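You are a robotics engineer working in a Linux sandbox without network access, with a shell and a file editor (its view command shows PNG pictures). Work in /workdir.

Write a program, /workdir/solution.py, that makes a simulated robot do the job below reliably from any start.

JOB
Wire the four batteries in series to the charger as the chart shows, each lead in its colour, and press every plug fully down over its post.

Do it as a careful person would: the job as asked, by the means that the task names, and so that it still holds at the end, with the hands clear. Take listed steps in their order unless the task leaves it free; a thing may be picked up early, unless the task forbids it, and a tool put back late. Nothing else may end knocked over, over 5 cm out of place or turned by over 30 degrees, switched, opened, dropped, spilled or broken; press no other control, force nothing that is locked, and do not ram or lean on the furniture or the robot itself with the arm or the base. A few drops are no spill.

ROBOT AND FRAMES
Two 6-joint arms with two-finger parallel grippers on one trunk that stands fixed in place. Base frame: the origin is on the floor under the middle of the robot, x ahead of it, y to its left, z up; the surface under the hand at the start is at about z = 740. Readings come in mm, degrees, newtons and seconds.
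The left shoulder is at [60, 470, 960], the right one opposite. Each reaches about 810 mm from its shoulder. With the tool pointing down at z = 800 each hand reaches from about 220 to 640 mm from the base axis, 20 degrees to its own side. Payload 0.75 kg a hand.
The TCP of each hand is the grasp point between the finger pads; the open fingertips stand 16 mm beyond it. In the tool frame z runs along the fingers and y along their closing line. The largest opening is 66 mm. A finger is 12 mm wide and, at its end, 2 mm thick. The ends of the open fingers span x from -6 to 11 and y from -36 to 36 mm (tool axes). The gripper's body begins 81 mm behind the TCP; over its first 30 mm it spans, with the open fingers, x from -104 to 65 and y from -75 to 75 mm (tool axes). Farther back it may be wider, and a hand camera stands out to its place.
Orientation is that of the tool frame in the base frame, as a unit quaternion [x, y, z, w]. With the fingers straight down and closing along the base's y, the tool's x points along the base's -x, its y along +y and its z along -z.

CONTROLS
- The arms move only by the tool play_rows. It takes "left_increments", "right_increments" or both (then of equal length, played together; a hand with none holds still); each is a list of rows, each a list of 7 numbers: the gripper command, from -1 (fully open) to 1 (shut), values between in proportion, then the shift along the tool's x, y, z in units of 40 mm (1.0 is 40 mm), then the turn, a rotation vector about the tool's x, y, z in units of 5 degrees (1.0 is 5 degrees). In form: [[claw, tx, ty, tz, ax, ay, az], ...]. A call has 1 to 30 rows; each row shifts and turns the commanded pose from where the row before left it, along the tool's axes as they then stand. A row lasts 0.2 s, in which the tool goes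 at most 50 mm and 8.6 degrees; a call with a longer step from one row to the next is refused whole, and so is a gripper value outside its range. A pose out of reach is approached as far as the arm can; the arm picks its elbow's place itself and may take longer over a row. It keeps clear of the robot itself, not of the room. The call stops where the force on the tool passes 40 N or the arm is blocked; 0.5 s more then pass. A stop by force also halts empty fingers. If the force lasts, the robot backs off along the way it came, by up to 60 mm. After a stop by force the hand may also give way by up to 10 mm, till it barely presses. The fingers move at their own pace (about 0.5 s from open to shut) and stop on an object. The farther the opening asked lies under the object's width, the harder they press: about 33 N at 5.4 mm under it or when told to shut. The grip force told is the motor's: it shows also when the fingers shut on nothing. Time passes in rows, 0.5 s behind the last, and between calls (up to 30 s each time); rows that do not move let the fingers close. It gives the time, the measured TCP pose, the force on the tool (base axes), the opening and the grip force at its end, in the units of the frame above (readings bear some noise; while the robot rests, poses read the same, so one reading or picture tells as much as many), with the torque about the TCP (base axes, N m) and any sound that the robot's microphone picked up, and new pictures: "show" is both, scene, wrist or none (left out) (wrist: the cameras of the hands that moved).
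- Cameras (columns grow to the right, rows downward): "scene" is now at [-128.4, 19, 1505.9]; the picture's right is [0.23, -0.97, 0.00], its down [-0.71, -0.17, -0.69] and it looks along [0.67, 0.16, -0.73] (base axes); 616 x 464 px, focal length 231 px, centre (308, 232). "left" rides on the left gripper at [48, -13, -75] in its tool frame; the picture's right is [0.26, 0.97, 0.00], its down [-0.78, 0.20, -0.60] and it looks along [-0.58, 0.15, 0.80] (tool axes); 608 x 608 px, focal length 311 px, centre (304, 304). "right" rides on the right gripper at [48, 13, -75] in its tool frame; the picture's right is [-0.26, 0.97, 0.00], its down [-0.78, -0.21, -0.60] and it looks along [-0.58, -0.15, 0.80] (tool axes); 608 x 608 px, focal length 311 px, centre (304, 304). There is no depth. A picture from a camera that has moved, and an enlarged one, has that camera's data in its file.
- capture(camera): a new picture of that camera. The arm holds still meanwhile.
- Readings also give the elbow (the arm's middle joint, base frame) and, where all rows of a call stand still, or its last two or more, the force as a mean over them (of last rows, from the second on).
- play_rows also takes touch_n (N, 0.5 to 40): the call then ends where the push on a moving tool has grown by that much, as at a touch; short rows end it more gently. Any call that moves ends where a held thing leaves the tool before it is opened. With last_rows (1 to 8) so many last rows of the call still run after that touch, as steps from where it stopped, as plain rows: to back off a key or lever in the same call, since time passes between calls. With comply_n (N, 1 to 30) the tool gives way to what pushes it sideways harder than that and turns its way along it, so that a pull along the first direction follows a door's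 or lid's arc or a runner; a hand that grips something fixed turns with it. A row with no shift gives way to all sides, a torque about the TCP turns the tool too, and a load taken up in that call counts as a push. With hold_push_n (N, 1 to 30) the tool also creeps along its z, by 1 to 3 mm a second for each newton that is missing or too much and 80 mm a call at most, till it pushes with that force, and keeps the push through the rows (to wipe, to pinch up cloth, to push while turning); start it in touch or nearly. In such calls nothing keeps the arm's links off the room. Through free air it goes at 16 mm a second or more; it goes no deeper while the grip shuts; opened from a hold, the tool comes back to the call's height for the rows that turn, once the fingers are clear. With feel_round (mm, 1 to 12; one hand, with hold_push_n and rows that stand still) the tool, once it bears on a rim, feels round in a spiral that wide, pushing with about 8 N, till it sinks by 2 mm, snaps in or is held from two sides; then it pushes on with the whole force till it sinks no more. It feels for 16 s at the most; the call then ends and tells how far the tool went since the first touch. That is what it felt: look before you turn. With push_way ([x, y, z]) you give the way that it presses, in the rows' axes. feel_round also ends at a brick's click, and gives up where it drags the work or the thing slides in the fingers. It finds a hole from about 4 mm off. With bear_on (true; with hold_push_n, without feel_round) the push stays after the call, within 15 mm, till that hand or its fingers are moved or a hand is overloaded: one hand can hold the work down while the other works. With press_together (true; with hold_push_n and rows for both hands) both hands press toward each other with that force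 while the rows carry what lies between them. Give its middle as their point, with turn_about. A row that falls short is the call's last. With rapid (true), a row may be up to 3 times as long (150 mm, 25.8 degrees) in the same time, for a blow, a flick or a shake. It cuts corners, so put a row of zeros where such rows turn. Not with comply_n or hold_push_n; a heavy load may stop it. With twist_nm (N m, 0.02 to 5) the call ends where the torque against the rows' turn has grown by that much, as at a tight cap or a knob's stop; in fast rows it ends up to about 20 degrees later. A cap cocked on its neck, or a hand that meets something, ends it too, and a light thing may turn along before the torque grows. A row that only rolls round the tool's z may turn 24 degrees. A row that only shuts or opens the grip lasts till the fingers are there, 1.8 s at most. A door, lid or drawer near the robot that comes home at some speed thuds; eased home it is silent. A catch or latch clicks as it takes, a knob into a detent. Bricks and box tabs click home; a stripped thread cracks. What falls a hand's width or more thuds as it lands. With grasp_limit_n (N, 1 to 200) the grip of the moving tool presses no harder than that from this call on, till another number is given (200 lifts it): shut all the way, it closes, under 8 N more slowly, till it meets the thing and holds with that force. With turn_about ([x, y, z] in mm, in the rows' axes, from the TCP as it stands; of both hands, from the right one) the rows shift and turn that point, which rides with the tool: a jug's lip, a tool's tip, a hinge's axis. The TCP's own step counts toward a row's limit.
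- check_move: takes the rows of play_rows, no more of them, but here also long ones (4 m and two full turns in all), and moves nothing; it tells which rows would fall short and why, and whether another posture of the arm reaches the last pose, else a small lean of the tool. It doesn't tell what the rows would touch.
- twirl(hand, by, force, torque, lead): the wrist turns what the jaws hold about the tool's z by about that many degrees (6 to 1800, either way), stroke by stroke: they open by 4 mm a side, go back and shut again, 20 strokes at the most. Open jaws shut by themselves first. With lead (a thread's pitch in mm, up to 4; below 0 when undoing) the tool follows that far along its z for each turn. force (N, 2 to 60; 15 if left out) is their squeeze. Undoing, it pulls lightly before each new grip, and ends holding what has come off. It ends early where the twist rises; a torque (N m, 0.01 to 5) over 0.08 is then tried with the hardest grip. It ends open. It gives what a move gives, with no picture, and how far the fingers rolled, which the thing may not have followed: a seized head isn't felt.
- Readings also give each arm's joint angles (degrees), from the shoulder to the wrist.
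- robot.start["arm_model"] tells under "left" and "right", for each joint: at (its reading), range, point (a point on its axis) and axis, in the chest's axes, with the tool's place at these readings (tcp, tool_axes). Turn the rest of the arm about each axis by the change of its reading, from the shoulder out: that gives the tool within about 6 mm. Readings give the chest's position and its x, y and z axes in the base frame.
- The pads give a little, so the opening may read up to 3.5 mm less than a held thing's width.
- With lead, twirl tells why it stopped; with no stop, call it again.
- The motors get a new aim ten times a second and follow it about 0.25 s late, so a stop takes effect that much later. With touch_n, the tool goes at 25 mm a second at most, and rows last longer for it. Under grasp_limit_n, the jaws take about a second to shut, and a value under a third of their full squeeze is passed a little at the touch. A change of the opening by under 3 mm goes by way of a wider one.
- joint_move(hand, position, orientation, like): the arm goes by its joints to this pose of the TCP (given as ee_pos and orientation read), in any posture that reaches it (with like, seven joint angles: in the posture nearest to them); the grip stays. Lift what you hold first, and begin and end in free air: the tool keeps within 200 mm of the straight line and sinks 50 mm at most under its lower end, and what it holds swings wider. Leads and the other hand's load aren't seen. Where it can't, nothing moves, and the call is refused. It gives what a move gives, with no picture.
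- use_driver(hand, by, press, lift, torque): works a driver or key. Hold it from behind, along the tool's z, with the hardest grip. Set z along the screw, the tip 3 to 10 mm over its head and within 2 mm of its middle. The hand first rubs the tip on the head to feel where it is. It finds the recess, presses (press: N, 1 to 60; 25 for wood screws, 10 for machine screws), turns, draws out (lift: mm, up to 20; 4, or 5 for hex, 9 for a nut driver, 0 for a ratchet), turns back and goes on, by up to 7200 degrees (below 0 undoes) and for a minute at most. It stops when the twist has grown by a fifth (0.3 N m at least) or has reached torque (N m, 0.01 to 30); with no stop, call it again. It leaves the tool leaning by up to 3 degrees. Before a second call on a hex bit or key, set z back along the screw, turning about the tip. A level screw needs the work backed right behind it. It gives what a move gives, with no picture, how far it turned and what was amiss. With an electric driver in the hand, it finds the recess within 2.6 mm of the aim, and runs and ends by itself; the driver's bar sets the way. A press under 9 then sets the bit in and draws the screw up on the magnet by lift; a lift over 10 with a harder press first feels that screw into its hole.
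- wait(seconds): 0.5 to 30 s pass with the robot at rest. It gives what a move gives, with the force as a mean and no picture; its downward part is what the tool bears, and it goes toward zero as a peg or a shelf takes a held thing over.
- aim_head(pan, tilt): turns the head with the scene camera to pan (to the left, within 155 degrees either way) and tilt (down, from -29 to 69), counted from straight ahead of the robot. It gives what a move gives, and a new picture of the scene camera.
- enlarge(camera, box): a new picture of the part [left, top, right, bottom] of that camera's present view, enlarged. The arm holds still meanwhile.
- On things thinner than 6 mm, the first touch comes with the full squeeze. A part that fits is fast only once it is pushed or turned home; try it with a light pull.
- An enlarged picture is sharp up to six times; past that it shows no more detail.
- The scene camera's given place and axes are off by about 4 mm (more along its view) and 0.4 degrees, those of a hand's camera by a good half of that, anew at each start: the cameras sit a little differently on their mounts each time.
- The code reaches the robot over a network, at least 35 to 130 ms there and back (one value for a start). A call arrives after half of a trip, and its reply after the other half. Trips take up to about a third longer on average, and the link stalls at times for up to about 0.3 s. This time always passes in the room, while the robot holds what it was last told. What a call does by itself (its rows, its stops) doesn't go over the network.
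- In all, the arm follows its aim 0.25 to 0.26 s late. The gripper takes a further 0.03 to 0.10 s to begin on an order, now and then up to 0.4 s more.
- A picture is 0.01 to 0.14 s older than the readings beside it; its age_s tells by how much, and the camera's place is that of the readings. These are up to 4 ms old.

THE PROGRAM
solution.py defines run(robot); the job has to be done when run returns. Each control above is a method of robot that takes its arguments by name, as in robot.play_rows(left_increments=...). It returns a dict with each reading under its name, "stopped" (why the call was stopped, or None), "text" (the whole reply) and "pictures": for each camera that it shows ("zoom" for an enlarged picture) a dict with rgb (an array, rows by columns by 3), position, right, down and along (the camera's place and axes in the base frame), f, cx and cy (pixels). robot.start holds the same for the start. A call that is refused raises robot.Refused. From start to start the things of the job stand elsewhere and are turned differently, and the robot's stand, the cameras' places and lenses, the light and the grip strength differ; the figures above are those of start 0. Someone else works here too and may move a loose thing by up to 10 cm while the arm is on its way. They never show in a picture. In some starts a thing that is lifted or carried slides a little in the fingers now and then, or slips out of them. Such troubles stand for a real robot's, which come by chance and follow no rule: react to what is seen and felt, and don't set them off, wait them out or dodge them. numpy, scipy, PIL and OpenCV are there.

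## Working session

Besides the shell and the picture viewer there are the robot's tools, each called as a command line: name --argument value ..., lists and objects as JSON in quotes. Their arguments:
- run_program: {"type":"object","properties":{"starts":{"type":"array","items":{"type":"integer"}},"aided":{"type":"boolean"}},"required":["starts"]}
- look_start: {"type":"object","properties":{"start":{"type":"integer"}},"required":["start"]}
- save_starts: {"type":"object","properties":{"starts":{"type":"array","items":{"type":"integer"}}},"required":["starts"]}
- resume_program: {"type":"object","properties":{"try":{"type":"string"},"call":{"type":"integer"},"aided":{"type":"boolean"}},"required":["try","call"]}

Start 0 reads:
clock: 0.0
left_ee_pos: [332.6, 116.7, 1048.4]
left_orientation: [0.001, 1.0, 0.005, -0.005]
left_ft_force: [0.1, -0.1, 1.3]
left_wrist_torque: [0.04, 0.01, 0.0]
left_width: 66.3
left_grasp_force: 0.1
left_joint angles: [52.3, 18.1, 0.0, 67.7, 0.1, 95.0, 52.1]
left_elbow: [151.8, 348.8, 1226.4]
right_ee_pos: [316.7, -156.3, 1079.0]
right_orientation: [-0.003, 1.0, -0.004, -0.004]
right_ft_force: [0.4, 1.4, 0.6]
right_wrist_torque: [-0.01, 0.0, -0.01]
right_width: 65.7
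right_grasp_force: 0.1
right_joint angles: [50.7, 9.8, 0.0, 73.9, 0.1, 97.0, 50.4]
right_elbow: [128.5, -381.8, 1244.8]
chest position: [-0.1, 0.0, 960.0]
chest axes: [[1.0, 0.0, 0.0], [0.0, 1.0, 0.0], [0.0, 0.0, 1.0]]
head pan, tilt: [13.6, 46.6]
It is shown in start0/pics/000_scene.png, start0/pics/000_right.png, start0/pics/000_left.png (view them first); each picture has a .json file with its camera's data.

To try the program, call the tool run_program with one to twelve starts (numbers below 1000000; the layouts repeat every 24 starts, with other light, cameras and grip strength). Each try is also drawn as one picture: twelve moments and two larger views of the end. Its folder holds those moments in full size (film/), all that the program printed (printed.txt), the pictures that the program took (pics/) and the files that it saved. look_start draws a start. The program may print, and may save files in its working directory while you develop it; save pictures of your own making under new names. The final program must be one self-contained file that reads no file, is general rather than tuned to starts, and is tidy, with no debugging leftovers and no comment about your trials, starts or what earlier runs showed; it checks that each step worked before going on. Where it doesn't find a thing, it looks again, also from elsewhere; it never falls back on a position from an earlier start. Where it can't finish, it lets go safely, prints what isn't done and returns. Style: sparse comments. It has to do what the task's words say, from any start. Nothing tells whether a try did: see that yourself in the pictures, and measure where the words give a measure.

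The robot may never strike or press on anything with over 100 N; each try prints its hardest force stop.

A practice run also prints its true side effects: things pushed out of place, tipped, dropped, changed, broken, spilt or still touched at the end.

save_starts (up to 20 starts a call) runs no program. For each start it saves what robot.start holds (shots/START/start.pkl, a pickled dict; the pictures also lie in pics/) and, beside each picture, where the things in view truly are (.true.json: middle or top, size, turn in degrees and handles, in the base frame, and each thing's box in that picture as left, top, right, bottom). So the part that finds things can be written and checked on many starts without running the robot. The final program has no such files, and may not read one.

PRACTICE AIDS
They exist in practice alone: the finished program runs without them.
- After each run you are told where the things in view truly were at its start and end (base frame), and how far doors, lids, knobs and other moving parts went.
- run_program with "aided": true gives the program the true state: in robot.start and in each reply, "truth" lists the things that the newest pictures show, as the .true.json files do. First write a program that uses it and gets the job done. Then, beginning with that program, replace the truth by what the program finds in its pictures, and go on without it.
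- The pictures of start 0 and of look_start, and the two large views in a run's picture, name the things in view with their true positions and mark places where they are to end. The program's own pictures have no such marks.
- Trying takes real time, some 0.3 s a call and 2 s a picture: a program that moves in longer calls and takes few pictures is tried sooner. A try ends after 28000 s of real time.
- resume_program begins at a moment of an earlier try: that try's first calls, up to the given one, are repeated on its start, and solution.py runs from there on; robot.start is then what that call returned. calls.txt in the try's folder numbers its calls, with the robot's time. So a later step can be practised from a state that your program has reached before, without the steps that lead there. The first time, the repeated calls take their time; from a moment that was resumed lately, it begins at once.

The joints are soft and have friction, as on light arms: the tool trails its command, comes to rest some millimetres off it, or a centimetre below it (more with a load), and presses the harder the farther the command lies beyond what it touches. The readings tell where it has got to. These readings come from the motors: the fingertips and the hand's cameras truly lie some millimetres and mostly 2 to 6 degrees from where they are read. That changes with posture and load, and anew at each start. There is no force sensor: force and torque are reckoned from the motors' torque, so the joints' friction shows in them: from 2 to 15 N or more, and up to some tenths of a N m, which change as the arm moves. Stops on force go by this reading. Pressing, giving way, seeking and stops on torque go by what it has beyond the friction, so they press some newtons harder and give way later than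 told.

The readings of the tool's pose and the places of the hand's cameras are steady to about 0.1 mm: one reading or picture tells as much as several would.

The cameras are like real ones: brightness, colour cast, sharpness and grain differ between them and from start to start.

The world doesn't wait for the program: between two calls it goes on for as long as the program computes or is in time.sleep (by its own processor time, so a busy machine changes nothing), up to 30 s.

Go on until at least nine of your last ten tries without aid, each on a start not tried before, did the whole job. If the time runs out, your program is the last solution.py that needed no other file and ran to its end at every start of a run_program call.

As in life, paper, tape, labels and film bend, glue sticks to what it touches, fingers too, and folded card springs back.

```bash
cd /workdir; ls -laR . | head -50; cat start0/pics/*.json; nproc; free -g; python3 -V; pip list 2>/dev/null
```

```text
.:
total 16
drwxr-xr-x  4 agent agent 4096 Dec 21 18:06 .
drwxr-xr-x 22 root  root  4096 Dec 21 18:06 ..
drwxr-xr-x  2 agent agent 4096 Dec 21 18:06 pics
drwxr-xr-x  3 agent agent 4096 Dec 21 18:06 start0

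./pics:
total 8
drwxr-xr-x 2 agent agent 4096 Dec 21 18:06 .
drwxr-xr-x 4 agent agent 4096 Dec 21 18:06 ..

./start0:
total 12
drwxr-xr-x 3 agent agent 4096 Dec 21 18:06 .
drwxr-xr-x 4 agent agent 4096 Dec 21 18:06 ..
drwxr-xr-x 2 agent agent 4096 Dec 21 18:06 pics

./start0/pics:
total 1384
drwxr-xr-x 2 agent agent   4096 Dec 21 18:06 .
drwxr-xr-x 3 agent agent   4096 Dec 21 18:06 ..
-rw-r--r-- 1 agent agent    195 Jan  1  1970 000_left.json
-rw-r--r-- 1 agent agent 505418 Jan  1  1970 000_left.png
-rw-r--r-- 1 agent agent    199 Jan  1  1970 000_right.json
-rw-r--r-- 1 agent agent 487945 Jan  1  1970 000_right.png
-rw-r--r-- 1 agent agent    194 Jan  1  1970 000_scene.json
-rw-r--r-- 1 agent agent 396397 Jan  1  1970 000_scene.png
{"position": [287.0, 102.9, 1124.3], "right": [-0.2523, 0.9676, 0.0136], "down": [0.7823, 0.1956, 0.5915], "along": [0.5696, 0.1598, -0.8062], "f": 311.4, "cx": 304.0, "cy": 304.0, "age_s": 0.04}{"position": [269.2, -143.4, 1154.0], "right": [0.2523, 0.9676, -0.0096], "down": [0.7809, -0.1978, 0.5925], "along": [0.5714, -0.1571, -0.8056], "f": 311.4, "cx": 304.0, "cy": 304.0, "age_s": 0.034}{"position": [-128.4, 19.0, 1505.9], "right": [0.2346, -0.9721, 0.0], "down": [-0.7062, -0.1705, -0.6872], "along": [0.668, 0.1612, -0.7265], "f": 231.3, "cx": 308.0, "cy": 232.0, "age_s": 0.02}2
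               total        used        free      shared  buff/cache   available
Mem:               3           0           3           0           0           3
Swap:              0           0           0
Python 3.13.15
```

View /workdir/start0/pics/000_scene.png

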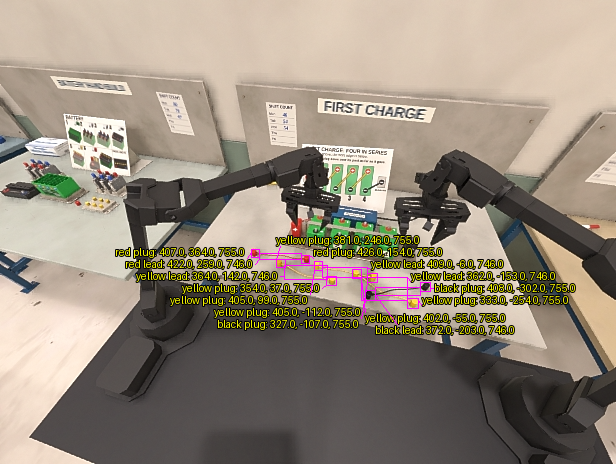

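View /workdir/start0/pics/000_right.png

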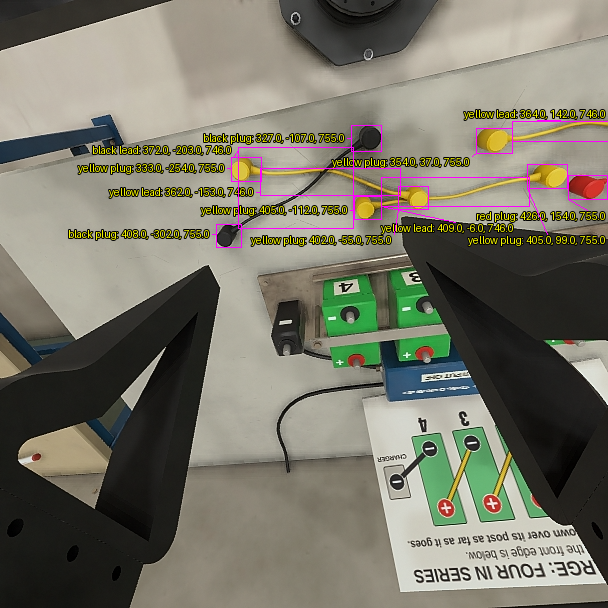

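View /workdir/start0/pics/000_left.png

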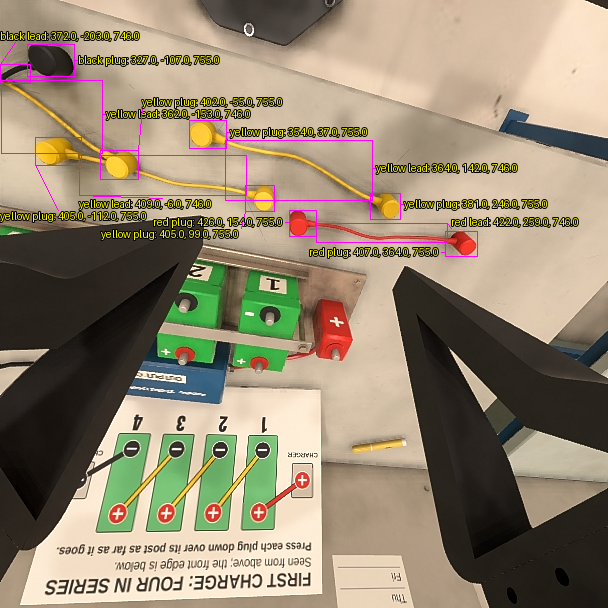

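save_starts --starts '[0,1,2,3,4,5,6,7,8,9,10,11]'

```text
shots/0: start.pkl, pics/000_scene.true.json, pics/000_right.true.json, pics/000_left.true.json
shots/1: start.pkl, pics/000_scene.true.json, pics/000_right.true.json, pics/000_left.true.json
shots/2: start.pkl, pics/000_scene.true.json, pics/000_right.true.json, pics/000_left.true.json
shots/3: start.pkl, pics/000_scene.true.json, pics/000_right.true.json, pics/000_left.true.json
shots/4: start.pkl, pics/000_scene.true.json, pics/000_right.true.json, pics/000_left.true.json
shots/5: start.pkl, pics/000_scene.true.json, pics/000_right.true.json, pics/000_left.true.json
shots/6: start.pkl, pics/000_scene.true.json, pics/000_right.true.json, pics/000_left.true.json
shots/7: start.pkl, pics/000_scene.true.json, pics/000_right.true.json, pics/000_left.true.json
shots/8: start.pkl, pics/000_scene.true.json, pics/000_right.true.json, pics/000_left.true.json
shots/9: start.pkl, pics/000_scene.true.json, pics/000_right.true.json, pics/000_left.true.json
shots/10: start.pkl, pics/000_scene.true.json, pics/000_right.true.json, pics/000_left.true.json
shots/11: start.pkl, pics/000_scene.true.json, pics/000_right.true.json, pics/000_left.true.json
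```

look_start --start 1

```text
clock: 0.0
left_ee_pos: [272.1, 97.2, 1070.6]
left_orientation: [0.002, 1.0, 0.007, -0.004]
left_ft_force: [0.2, 0.0, -0.2]
left_wrist_torque: [-0.01, -0.03, 0.03]
left_width: 66.0
left_grasp_force: 0.1
left_joint angles: [60.3, 15.0, 0.0, 68.2, 0.1, 97.9, 60.1]
left_elbow: [124.2, 353.8, 1234.5]
right_ee_pos: [330.6, -122.2, 992.5]
right_orientation: [-0.003, 1.0, -0.006, -0.004]
right_ft_force: [-1.1, 0.0, -0.3]
right_wrist_torque: [0.0, 0.06, 0.0]
right_width: 66.1
right_grasp_force: 0.0
right_joint angles: [52.1, 17.2, 0.0, 79.8, 0.0, 83.8, 51.8]
right_elbow: [149.3, -357.3, 1230.4]
chest position: [-0.1, -0.0, 960.0]
chest axes: [[1.0, 0.0004, 0.0], [-0.0004, 1.0, 0.0], [0.0, 0.0, 1.0]]
head pan, tilt: [-4.0, 59.9]
pictures: runs/002_start1/pics/000_scene.png, runs/002_start1/pics/000_right.png, runs/002_start1/pics/000_left.png
```

```bash
cd /workdir; ls -R shots/0; cat shots/0/pics/000_scene.true.json; echo; cat shots/0/pics/000_left.true.json; echo; python3 -c "
import pickle
s=pickle.load(open('shots/0/start.pkl','rb'))
for k,v in s.items():
    if k=='pictures':
        for c,p in v.items(): print(c,{a:(b.shape if a=='rgb' else b) for a,b in p.items()})
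    else: print(k,repr(v))
"; python3 -c "import cv2,scipy,numpy;print(cv2.__version__,scipy.__version__,numpy.__version__)"; python3 -c "import torch"; python3 -c "import matplotlib"; which gcc g++ cc
```

```text
shots/0:
pics
start.pkl

shots/0/pics:
000_left.json
000_left.png
000_left.true.json
000_right.json
000_right.png
000_right.true.json
000_scene.json
000_scene.png
000_scene.true.json
{"time_s": 0.0, "things": [{"name": "red lead", "centre": [422.0, 259.0, 746.0], "corners": [[409.0, 347.0, 752.0], [425.0, 171.0, 752.0], [425.0, 171.0, 752.0], [409.0, 347.0, 752.0]], "top_z": 752.0, "box": [259, 253, 301, 259]}, {"name": "red plug", "centre": [407.0, 364.0, 755.0], "size": [31.0, 22.0, 30.0], "yaw": -85.0, "tilt": 0, "foot_top_z": [740.0, 770.0], "box": [251, 249, 259, 257]}, {"name": "red plug", "centre": [426.0, 154.0, 755.0], "size": [31.0, 22.0, 30.0], "yaw": 95.0, "tilt": 0, "foot_top_z": [740.0, 770.0], "box": [301, 255, 309, 263]}, {"name": "yellow lead", "centre": [364.0, 142.0, 746.0], "corners": [[356.0, 54.0, 752.0], [356.0, 54.0, 752.0], [379.0, 229.0, 752.0], [379.0, 229.0, 752.0]], "top_z": 752.0, "box": [284, 265, 327, 279]}, {"name": "yellow plug", "centre": [381.0, 246.0, 755.0], "size": [31.0, 22.0, 30.0], "yaw": -97.0, "tilt": 0, "foot_top_z": [740.0, 770.0], "box": [276, 259, 285, 267]}, {"name": "yellow plug", "centre": [354.0, 37.0, 755.0], "size": [31.0, 22.0, 30.0], "yaw": 82.0, "tilt": 0, "foot_top_z": [740.0, 770.0], "box": [326, 276, 336, 285]}, {"name": "yellow lead", "centre": [409.0, -6.0, 746.0], "corners": [[405.0, 82.0, 752.0], [405.0, -94.0, 752.0], [405.0, -94.0, 752.0], [405.0, 82.0, 752.0]], "top_z": 752.0, "box": [322, 267, 367, 277]}, {"name": "yellow plug", "centre": [405.0, 99.0, 755.0], "size": [31.0, 22.0, 30.0], "yaw":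 -90.0, "tilt": 0, "foot_top_z": [740.0, 770.0], "box": [314, 261, 322, 270]}, {"name": "yellow plug", "centre": [405.0, -112.0, 755.0], "size": [31.0, 22.0, 30.0], "yaw": 88.0, "tilt": 0, "foot_top_z": [740.0, 770.0], "box": [367, 273, 377, 282]}, {"name": "yellow lead", "centre": [362.0, -153.0, 746.0], "corners": [[338.0, -237.0, 752.0], [338.0, -237.0, 752.0], [396.0, -71.0, 752.0], [396.0, -71.0, 752.0]], "top_z": 752.0, "box": [361, 277, 407, 300]}, {"name": "yellow plug", "centre": [402.0, -55.0, 755.0], "size": [31.0, 22.0, 30.0], "yaw": -110.0, "tilt": 0, "foot_top_z": [740.0, 770.0], "box": [352, 269, 361, 278]}, {"name": "yellow plug", "centre": [333.0, -254.0, 755.0], "size": [31.0, 22.0, 30.0], "yaw": 70.0, "tilt": 0, "foot_top_z": [740.0, 770.0], "box": [407, 298, 418, 308]}, {"name": "black lead", "centre": [372.0, -203.0, 746.0], "corners": [[334.0, -123.0, 752.0], [402.0, -286.0, 752.0], [402.0, -286.0, 752.0], [334.0, -123.0, 752.0]], "top_z": 752.0, "box": [375, 287, 420, 295]}, {"name": "black plug", "centre": [327.0, -107.0, 755.0], "size": [31.0, 22.0, 30.0], "yaw": -67.0, "tilt": 0, "foot_top_z": [740.0, 770.0], "box": [365, 290, 375, 300]}, {"name": "black plug", "centre": [408.0, -302.0, 755.0], "size": [31.0, 22.0, 30.0], "yaw": 113.0, "tilt": 0, "foot_top_z": [740.0, 770.0], "box": [420, 282, 430, 291]}]}
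{"time_s": 0.0, "things": [{"name": "red lead", "centre": [422.0, 259.0, 746.0], "corners": [[409.0, 347.0, 752.0], [425.0, 171.0, 752.0], [425.0, 171.0, 752.0], [409.0, 347.0, 752.0]], "top_z": 752.0, "box": [316, 223, 447, 242]}, {"name": "red plug", "centre": [407.0, 364.0, 755.0], "size": [31.0, 22.0, 30.0], "yaw": -85.0, "tilt": 0, "foot_top_z": [740.0, 770.0], "box": [445, 231, 477, 256]}, {"name": "red plug", "centre": [426.0, 154.0, 755.0], "size": [31.0, 22.0, 30.0], "yaw": 95.0, "tilt": 0, "foot_top_z": [740.0, 770.0], "box": [289, 210, 316, 236]}, {"name": "yellow lead", "centre": [364.0, 142.0, 746.0], "corners": [[356.0, 54.0, 752.0], [356.0, 54.0, 752.0], [379.0, 229.0, 752.0], [379.0, 229.0, 752.0]], "top_z": 752.0, "box": [225, 140, 372, 200]}, {"name": "yellow plug", "centre": [381.0, 246.0, 755.0], "size": [31.0, 22.0, 30.0], "yaw": -97.0, "tilt": 0, "foot_top_z": [740.0, 770.0], "box": [370, 193, 400, 219]}, {"name": "yellow plug", "centre": [354.0, 37.0, 755.0], "size": [31.0, 22.0, 30.0], "yaw": 82.0, "tilt": 0, "foot_top_z": [740.0, 770.0], "box": [189, 120, 226, 148]}, {"name": "yellow lead", "centre": [409.0, -6.0, 746.0], "corners": [[405.0, 82.0, 752.0], [405.0, -94.0, 752.0], [405.0, -94.0, 752.0], [405.0, 82.0, 752.0]], "top_z": 752.0, "box": [79, 155, 246, 195]}, {"name": "yellow plug", "centre": [405.0, 99.0, 755.0], "size": [31.0, 22.0, 30.0], "yaw": -90.0, "tilt": 0, "foot_top_z": [740.0, 770.0], "box": [245, 185, 274, 211]}, {"name": "yellow plug", "centre": [405.0, -112.0, 755.0], "size": [31.0, 22.0, 30.0], "yaw": 88.0, "tilt": 0, "foot_top_z": [740.0, 770.0], "box": [35, 137, 81, 165]}, {"name": "yellow lead", "centre": [362.0, -153.0, 746.0], "corners": [[338.0, -237.0, 752.0], [338.0, -237.0, 752.0], [396.0, -71.0, 752.0], [396.0, -71.0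, 752.0]], "top_z": 752.0, "box": [1, 80, 102, 153]}, {"name": "yellow plug", "centre": [402.0, -55.0, 755.0], "size": [31.0, 22.0, 30.0], "yaw": -110.0, "tilt": 0, "foot_top_z": [740.0, 770.0], "box": [100, 150, 138, 179]}, {"name": "yellow plug", "centre": [333.0, -254.0, 755.0], "size": [31.0, 22.0, 30.0], "yaw": 70.0, "tilt": 0, "foot_top_z": [740.0, 770.0]}, {"name": "black lead", "centre": [372.0, -203.0, 746.0], "corners": [[334.0, -123.0, 752.0], [402.0, -286.0, 752.0], [402.0, -286.0, 752.0], [334.0, -123.0, 752.0]], "top_z": 752.0, "box": [0, 64, 30, 83]}, {"name": "black plug", "centre": [327.0, -107.0, 755.0], "size": [31.0, 22.0, 30.0], "yaw": -67.0, "tilt": 0, "foot_top_z": [740.0, 770.0], "box": [27, 44, 74, 76]}, {"name": "black plug", "centre": [408.0, -302.0, 755.0], "size": [31.0, 22.0, 30.0], "yaw": 113.0, "tilt": 0, "foot_top_z": [740.0, 770.0]}]}
stopped None
text 'clock: 0.0\nleft_ee_pos: [332.6, 116.7, 1048.4]\nleft_orientation: [0.001, 1.0, 0.005, -0.005]\nleft_ft_force: [0.1, -0.1, 1.3]\nleft_wrist_torque: [0.04, 0.01, 0.0]\nleft_width: 66.3\nleft_grasp_force: 0.1\nleft_joint angles: [52.3, 18.1, 0.0, 67.7, 0.1, 95.0, 52.1]\nleft_elbow: [151.8, 348.8, 1226.4]\nright_ee_pos: [316.7, -156.3, 1079.0]\nright_orientation: [-0.003, 1.0, -0.004, -0.004]\nright_ft_force: [0.4, 1.4, 0.6]\nright_wrist_torque: [-0.01, 0.0, -0.01]\nright_width: 65.7\nright_grasp_force: 0.1\nright_joint angles: [50.7, 9.8, 0.0, 73.9, 0.1, 97.0, 50.4]\nright_elbow: [128.5, -381.8, 1244.8]\nchest position: [-0.1, 0.0, 960.0]\nchest axes: [[1.0, 0.0, 0.0], [0.0, 1.0, 0.0], [0.0, 0.0, 1.0]]\nhead pan, tilt: [13.6, 46.6]'
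clock 0.0
left_ee_pos [332.6, 116.7, 1048.4]
left_orientation [0.001, 1.0, 0.005, -0.005]
left_ft_force [0.1, -0.1, 1.3]
left_wrist_torque [0.04, 0.01, 0.0]
left_width 66.3
left_grasp_force 0.1
left_joint angles [52.3, 18.1, 0.0, 67.7, 0.1, 95.0, 52.1]
left_elbow [151.8, 348.8, 1226.4]
right_ee_pos [316.7, -156.3, 1079.0]
right_orientation [-0.003, 1.0, -0.004, -0.004]
right_ft_force [0.4, 1.4, 0.6]
right_wrist_torque [-0.01, 0.0, -0.01]
right_width 65.7
right_grasp_force 0.1
right_joint angles [50.7, 9.8, 0.0, 73.9, 0.1, 97.0, 50.4]
right_elbow [128.5, -381.8, 1244.8]
chest position [-0.1, 0.0, 960.0]
chest axes [[1.0, 0.0, 0.0], [0.0, 1.0, 0.0], [0.0, 0.0, 1.0]]
head pan, tilt [13.6, 46.6]
scene {'position': array([-128.4,   19. , 1505.9]), 'right': array([ 0.2346, -0.9721,  0.    ]), 'down': array([-0.7062, -0.1705, -0.6872]), 'along': array([ 0.668 ,  0.1612, -0.7265]), 'f': 231.3, 'cx': 308.0, 'cy': 232.0, 'age_s': 0.02, 'rgb': (464, 616, 3)}
right {'position': array([ 269.2, -143.4, 1154. ]), 'right': array([ 0.2523,  0.9676, -0.0096]), 'down': array([ 0.7809, -0.1978,  0.5925]), 'along': array([ 0.5714, -0.1571, -0.8056]), 'f': 311.4, 'cx': 304.0, 'cy': 304.0, 'age_s': 0.034, 'rgb': (608, 608, 3)}
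left {'position': array([ 287. ,  102.9, 1124.3]), 'right': array([-0.2523,  0.9676,  0.0136]), 'down': array([0.7823, 0.1956, 0.5915]), 'along': array([ 0.5696,  0.1598, -0.8062]), 'f': 311.4, 'cx': 304.0, 'cy': 304.0, 'age_s': 0.04, 'rgb': (608, 608, 3)}
arm_model {'left': {'at': [52.3, 18.15, 0.01, 67.74, 0.12, 94.99, 52.12], 'range': [[-175.0, 175.0], [-104.0, 70.0], [0.0, 0.0], [2.0, 178.0], [-175.0, 175.0], [-105.0, 126.0], [-175.0, 175.0]], 'point': [[60.0, 470.0, -48.0], [60.0, 470.0, 0.0], [60.0, 470.0, 0.0], [151.7, 351.3, 266.5], [273.7, 193.4, 280.9], [334.7, 114.5, 288.1], [333.6, 115.7, 183.3]], 'axis': [[0.0, 0.0, -1.0], [0.7913, 0.6115, 0.0], [0.0, 0.0, 0.0], [0.7913, 0.6115, 0.0], [-0.6099, 0.7892, -0.0718], [0.7914, 0.6113, -0.002], [0.0109, -0.0108, 0.9999]], 'slides': [False, False, False, False, False, False, False], 'tcp': [332.6, 116.7, 88.4], 'tool_axes': [[-0.9999, 0.0026, 0.0101], [0.0027, 0.9999, 0.0108], [-0.0101, 0.0108, -0.9999]]}, 'right': {'at': [50.67, 9.75, 0.0, 73.92, 0.08, 97.01, 50.38], 'range': [[-175.0, 175.0], [-104.0, 70.0], [0.0, 0.0], [2.0, 178.0], [-175.0, 175.0], [-105.0, 126.0], [-175.0, 175.0]], 'point': [[60.0, -470.0, -48.1], [60.0, -470.0, 0.0], [60.0, -470.0, 0.0], [129.4, -385.3, 285.6], [255.4, -231.5, 307.6], [318.4, -154.6, 318.6], [317.4, -155.5, 213.9]], 'axis': [[0.0, 0.0, 1.0], [-0.7736, 0.6337, 0.0], [0.0, 0.0, 0.0], [-0.7736, 0.6337, 0.0], [0.6299, 0.7688, 0.1101], [-0.7737, 0.6336, 0.0015], [-0.0088, -0.0084, -0.9999]], 'slides': [False, False, False, False, False, False, False], 'tcp': [316.7, -156.3, 118.9], 'tool_axes': [[-1.0, -0.0045, 0.008], [-0.0046, 1.0, -0.0084], [-0.008, -0.0084, -0.9999]]}}
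4.12.0 1.16.1 2.3.5Traceback (most recent call last):
  File "<string>", line 1, in <module>
    import torch
ModuleNotFoundError: No module named 'torch'
Traceback (most recent call last):
  File "<string>", line 1, in <module>
    import matplotlib
ModuleNotFoundError: No module named 'matplotlib'
which: no gcc in (/usr/local/sbin:/usr/local/bin:/usr/sbin:/usr/bin:/sbin:/bin)
which: no g++ in (/usr/local/sbin:/usr/local/bin:/usr/sbin:/usr/bin:/sbin:/bin)
which: no cc in (/usr/local/sbin:/usr/local/bin:/usr/sbin:/usr/bin:/sbin:/bin)
```

View /workdir/shots/1/pics/000_scene.png

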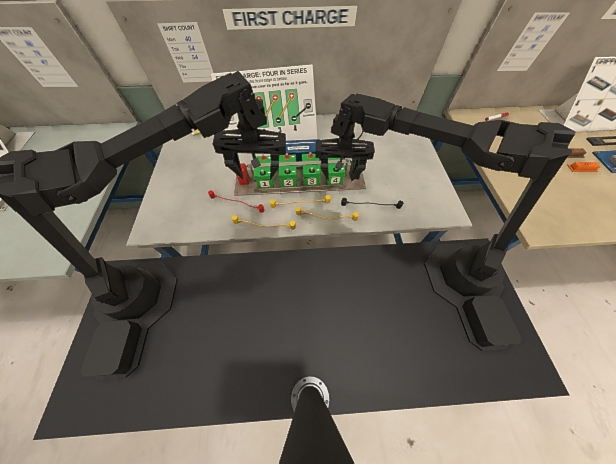

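save_starts --starts '[12,13,14,15,16,17,18,19,20,21,22,23]'

```text
shots/12: start.pkl, pics/000_scene.true.json, pics/000_right.true.json, pics/000_left.true.json
shots/13: start.pkl, pics/000_scene.true.json, pics/000_right.true.json, pics/000_left.true.json
shots/14: start.pkl, pics/000_scene.true.json, pics/000_right.true.json, pics/000_left.true.json
shots/15: start.pkl, pics/000_scene.true.json, pics/000_right.true.json, pics/000_left.true.json
shots/16: start.pkl, pics/000_scene.true.json, pics/000_right.true.json, pics/000_left.true.json
shots/17: start.pkl, pics/000_scene.true.json, pics/000_right.true.json, pics/000_left.true.json
shots/18: start.pkl, pics/000_scene.true.json, pics/000_right.true.json, pics/000_left.true.json
shots/19: start.pkl, pics/000_scene.true.json, pics/000_right.true.json, pics/000_left.true.json
shots/20: start.pkl, pics/000_scene.true.json, pics/000_right.true.json, pics/000_left.true.json
shots/21: start.pkl, pics/000_scene.true.json, pics/000_right.true.json, pics/000_left.true.json
shots/22: start.pkl, pics/000_scene.true.json, pics/000_right.true.json, pics/000_left.true.json
shots/23: start.pkl, pics/000_scene.true.json, pics/000_right.true.json, pics/000_left.true.json
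```

```bash
cd /workdir; mkdir -p viz; cat > mont.py <<'E'
import sys,cv2,numpy as np
def mont(files,cols,out,scale=1.0,labels=None):
    ims=[cv2.imread(f) if isinstance(f,str) else f for f in files]
    ims=[cv2.resize(i,None,fx=scale,fy=scale,interpolation=cv2.INTER_AREA if scale<1 else cv2.INTER_CUBIC) for i in ims]
    h=max(i.shape[0] for i in ims);w=max(i.shape[1] for i in ims)
    rows=(len(ims)+cols-1)//cols
    M=np.zeros((rows*h,cols*w,3),np.uint8)
    for k,i in enumerate(ims):
        i=i.copy()
        if labels: cv2.putText(i,str(labels[k]),(4,16),0,0.55,(255,0,255),2)
        M[k//cols*h:k//cols*h+i.shape[0],k%cols*w:k%cols*w+i.shape[1]]=i
    cv2.imwrite(out,M)
if __name__=='__main__':
    import os
    mont(sys.argv[4:],int(sys.argv[2]),sys.argv[1],float(sys.argv[3]),[os.path.basename(f)[:-4] for f in sys.argv[4:]])
E
python3 -c "
from mont import *
fs=[]
for s in range(6):
    for c in ['right','left']: fs.append(f'shots/{s+1}/pics/000_{c}.png')
mont([cv2.rotate(cv2.imread(f),cv2.ROTATE_180) for f in fs[::-1]],4,'viz/a.png',0.8,[f[6:8] for f in fs[::-1]])
"
```

```text
(no output)
```

View /workdir/viz/a.png

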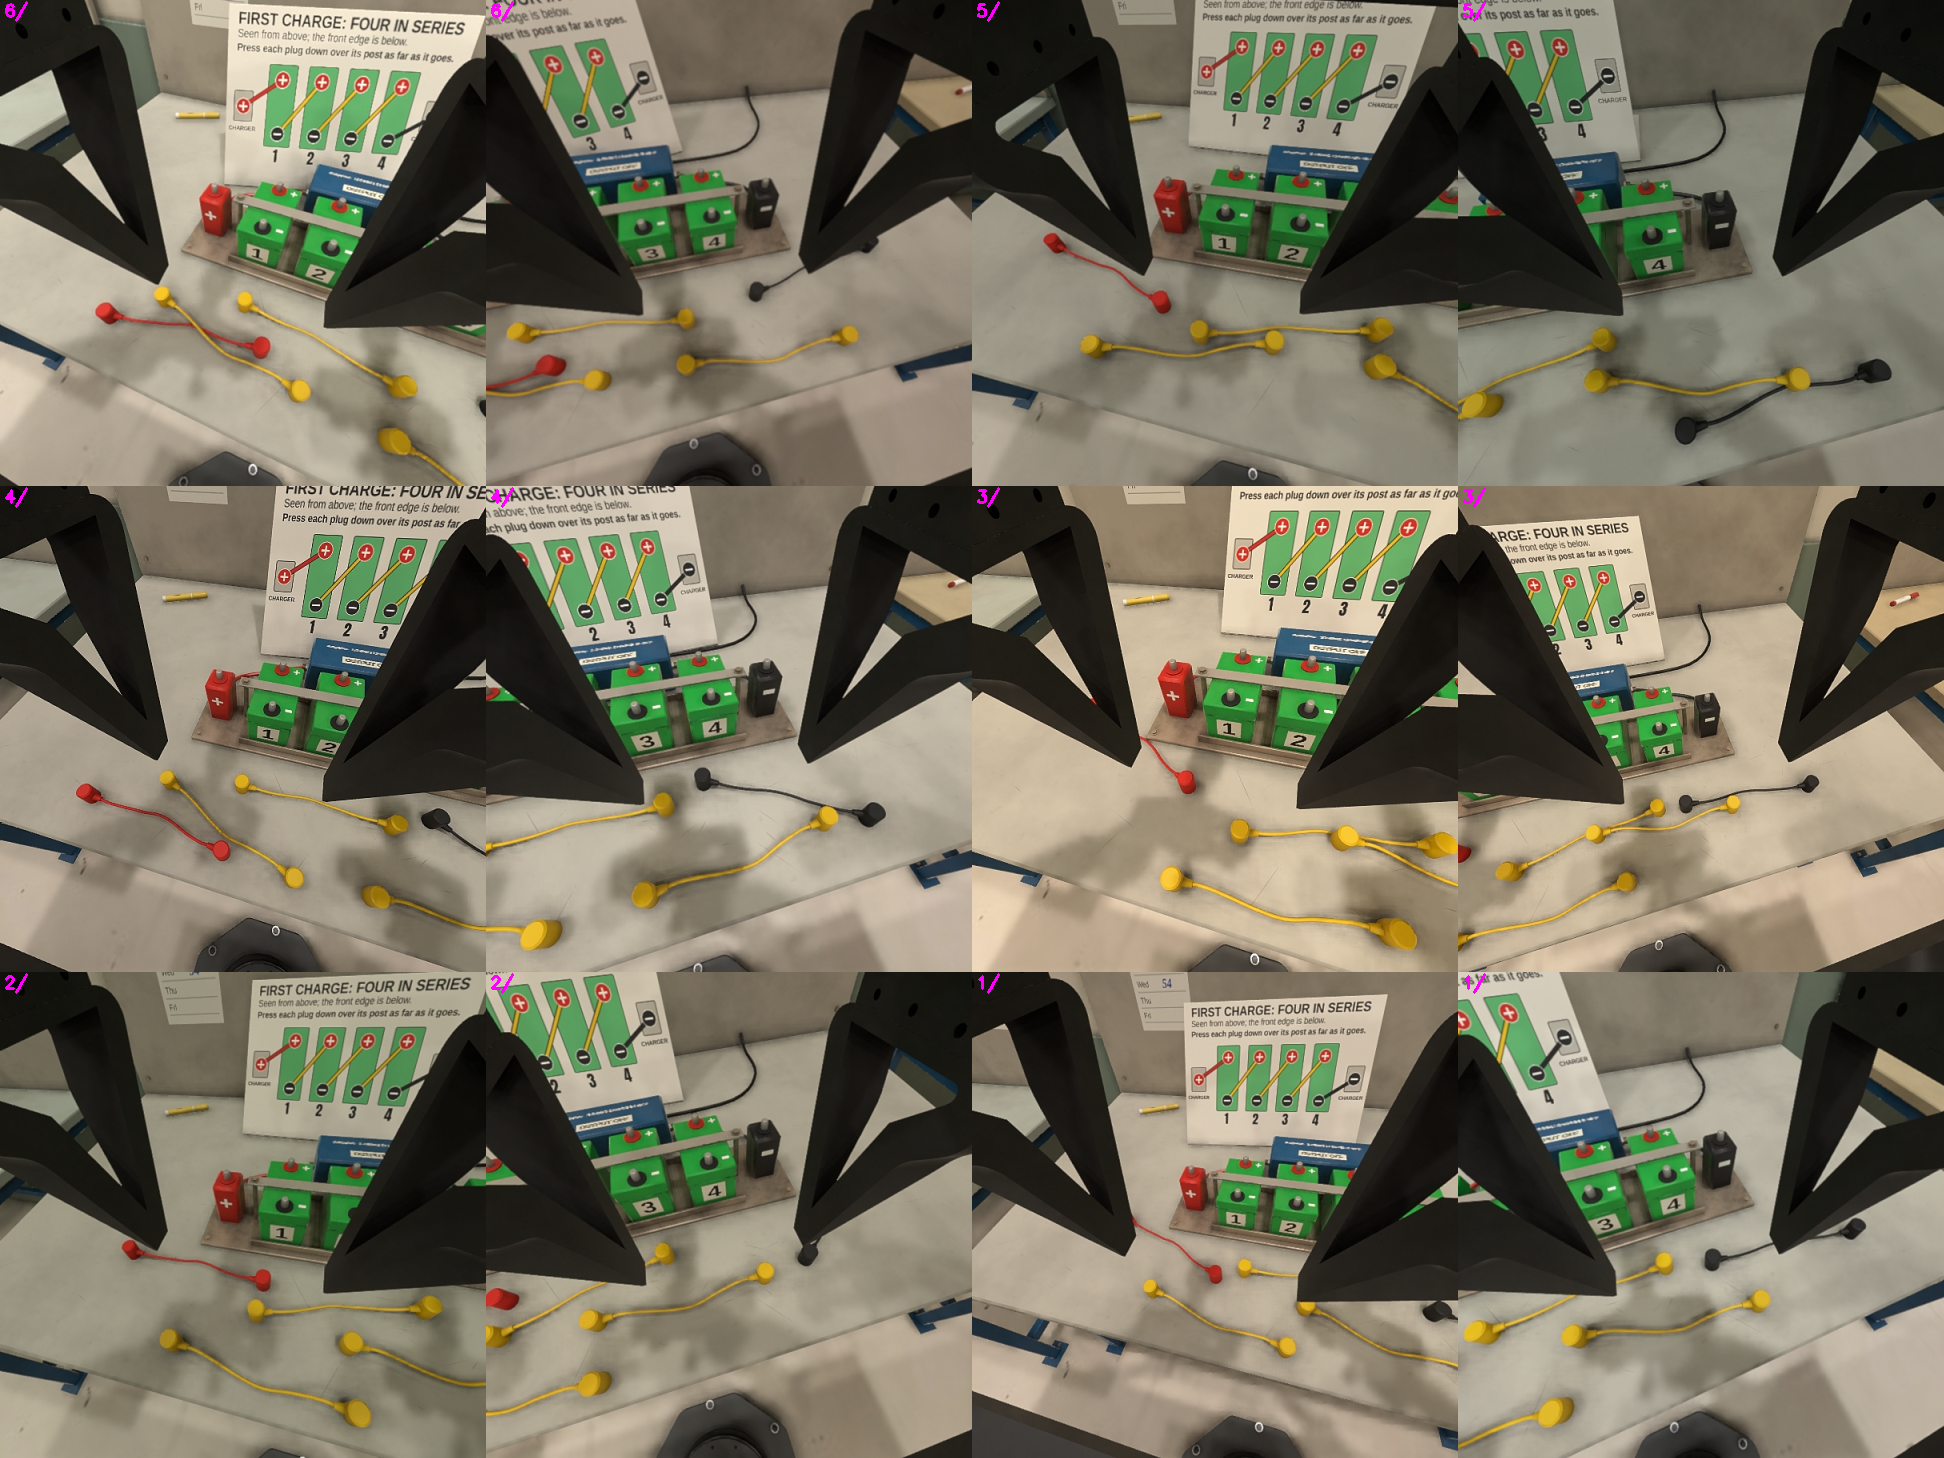

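```bash
cd /workdir; cat > lay.py <<'E'
import json,cv2,numpy as np
from mont import mont
ims=[]
allp=[]
for s in range(24):
    T={}
    for c in ['scene','left','right']:
        t=json.load(open(f'shots/{s}/pics/000_{c}.true.json'))['things']
        if len(t)>len(T): T=t
    im=np.full((260,900,3),200,np.uint8)
    P=lambda p:(int(450-p[1]),int(520-p[0]))
    names=set(t['name'] for t in T)
    pl=[t for t in T if 'plug' in t['name']]
    for i in range(0,len(pl)-1,2):
        col={'red':(0,0,255),'yel':(0,200,230),'bla':(0,0,0)}[pl[i]['name'][:3]]
        cv2.line(im,P(pl[i]['centre']),P(pl[i+1]['centre']),col,3)
        for p in pl[i:i+2]: cv2.circle(im,P(p['centre']),11,col,-1); allp.append(p['centre']+[p['yaw'],p['tilt']])
    print(s,len(T),names if len(names)!=6 else '',[round(np.linalg.norm(np.subtract(pl[i]['centre'],pl[i+1]['centre']))) for i in range(0,len(pl)-1,2)], set(p['centre'][2] for p in pl), set(p['tilt'] for p in pl),set(tuple(p['size']) for p in pl))
    ims.append(im)
mont(ims,3,'viz/a.png',0.7,list(range(24)))
a=np.array(allp);print(a.min(0),a.max(0))
E
python3 lay.py
python3 -c "
from mont import *
fs=[f'shots/{s}/pics/000_left.png' for s in range(7,24)]+['shots/0/pics/000_left.png']
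mont([cv2.rotate(cv2.imread(f),cv2.ROTATE_180) for f in fs],6,'viz/b.png',0.55,[f[6:8] for f in fs])
"
```

```text
0 15  [211, 211, 211, 211, 211] {755.0} {0} {(31.0, 22.0, 30.0)}
1 15  [211, 211, 211, 211, 211] {755.0} {0} {(31.0, 22.0, 30.0)}
2 15  [211, 210, 211, 211, 211] {755.0} {0} {(31.0, 22.0, 30.0)}
3 15  [211, 211, 211, 211, 211] {755.0} {0} {(31.0, 22.0, 30.0)}
4 15  [211, 211, 211, 211, 210] {755.0} {0} {(31.0, 22.0, 30.0)}
5 15  [211, 210, 211, 211, 210] {755.0} {0, 2} {(31.0, 22.0, 30.0)}
6 15  [211, 211, 211, 210, 211] {755.0} {0, 1} {(31.0, 22.0, 30.0)}
7 15  [211, 211, 211, 211, 211] {755.0} {0} {(31.0, 22.0, 30.0)}
8 15  [211, 211, 211, 210, 212] {755.0} {0} {(31.0, 22.0, 30.0)}
9 15  [211, 210, 211, 211, 211] {755.0} {0} {(31.0, 22.0, 30.0)}
10 15  [211, 211, 210, 211, 211] {755.0} {0} {(31.0, 22.0, 30.0)}
11 15  [211, 211, 211, 211, 211] {755.0} {0} {(31.0, 22.0, 30.0)}
12 15  [211, 210, 212, 211, 211] {755.0} {0} {(31.0, 22.0, 30.0)}
13 15  [211, 211, 211, 210, 211] {755.0} {0} {(31.0, 22.0, 30.0)}
14 15  [211, 211, 211, 211, 211] {755.0} {0} {(31.0, 22.0, 30.0)}
15 15  [211, 211, 211, 212, 211] {755.0} {0} {(31.0, 22.0, 30.0)}
16 15  [211, 211, 211, 211, 211] {755.0} {0} {(31.0, 22.0, 30.0)}
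17 15  [211, 212, 211, 211, 211] {755.0} {0} {(31.0, 22.0, 30.0)}
18 15  [212, 212, 211, 211, 212] {755.0} {0} {(31.0, 22.0, 30.0)}
19 15  [211, 211, 211, 211, 211] {755.0, 756.0} {0, 2, 5} {(31.0, 22.0, 30.0)}
20 15  [211, 211, 211, 211, 211] {755.0} {0} {(31.0, 22.0, 30.0)}
21 15  [211, 211, 211, 211, 211] {755.0} {0} {(31.0, 22.0, 30.0)}
22 15  [211, 211, 212, 211, 211] {755.0} {0} {(31.0, 22.0, 30.0)}
23 15  [210, 211, 212, 211, 211] {755.0} {0} {(31.0, 22.0, 30.0)}
[ 309. -449.  755. -123.    0.] [540. 408. 756. 127.   5.]
```

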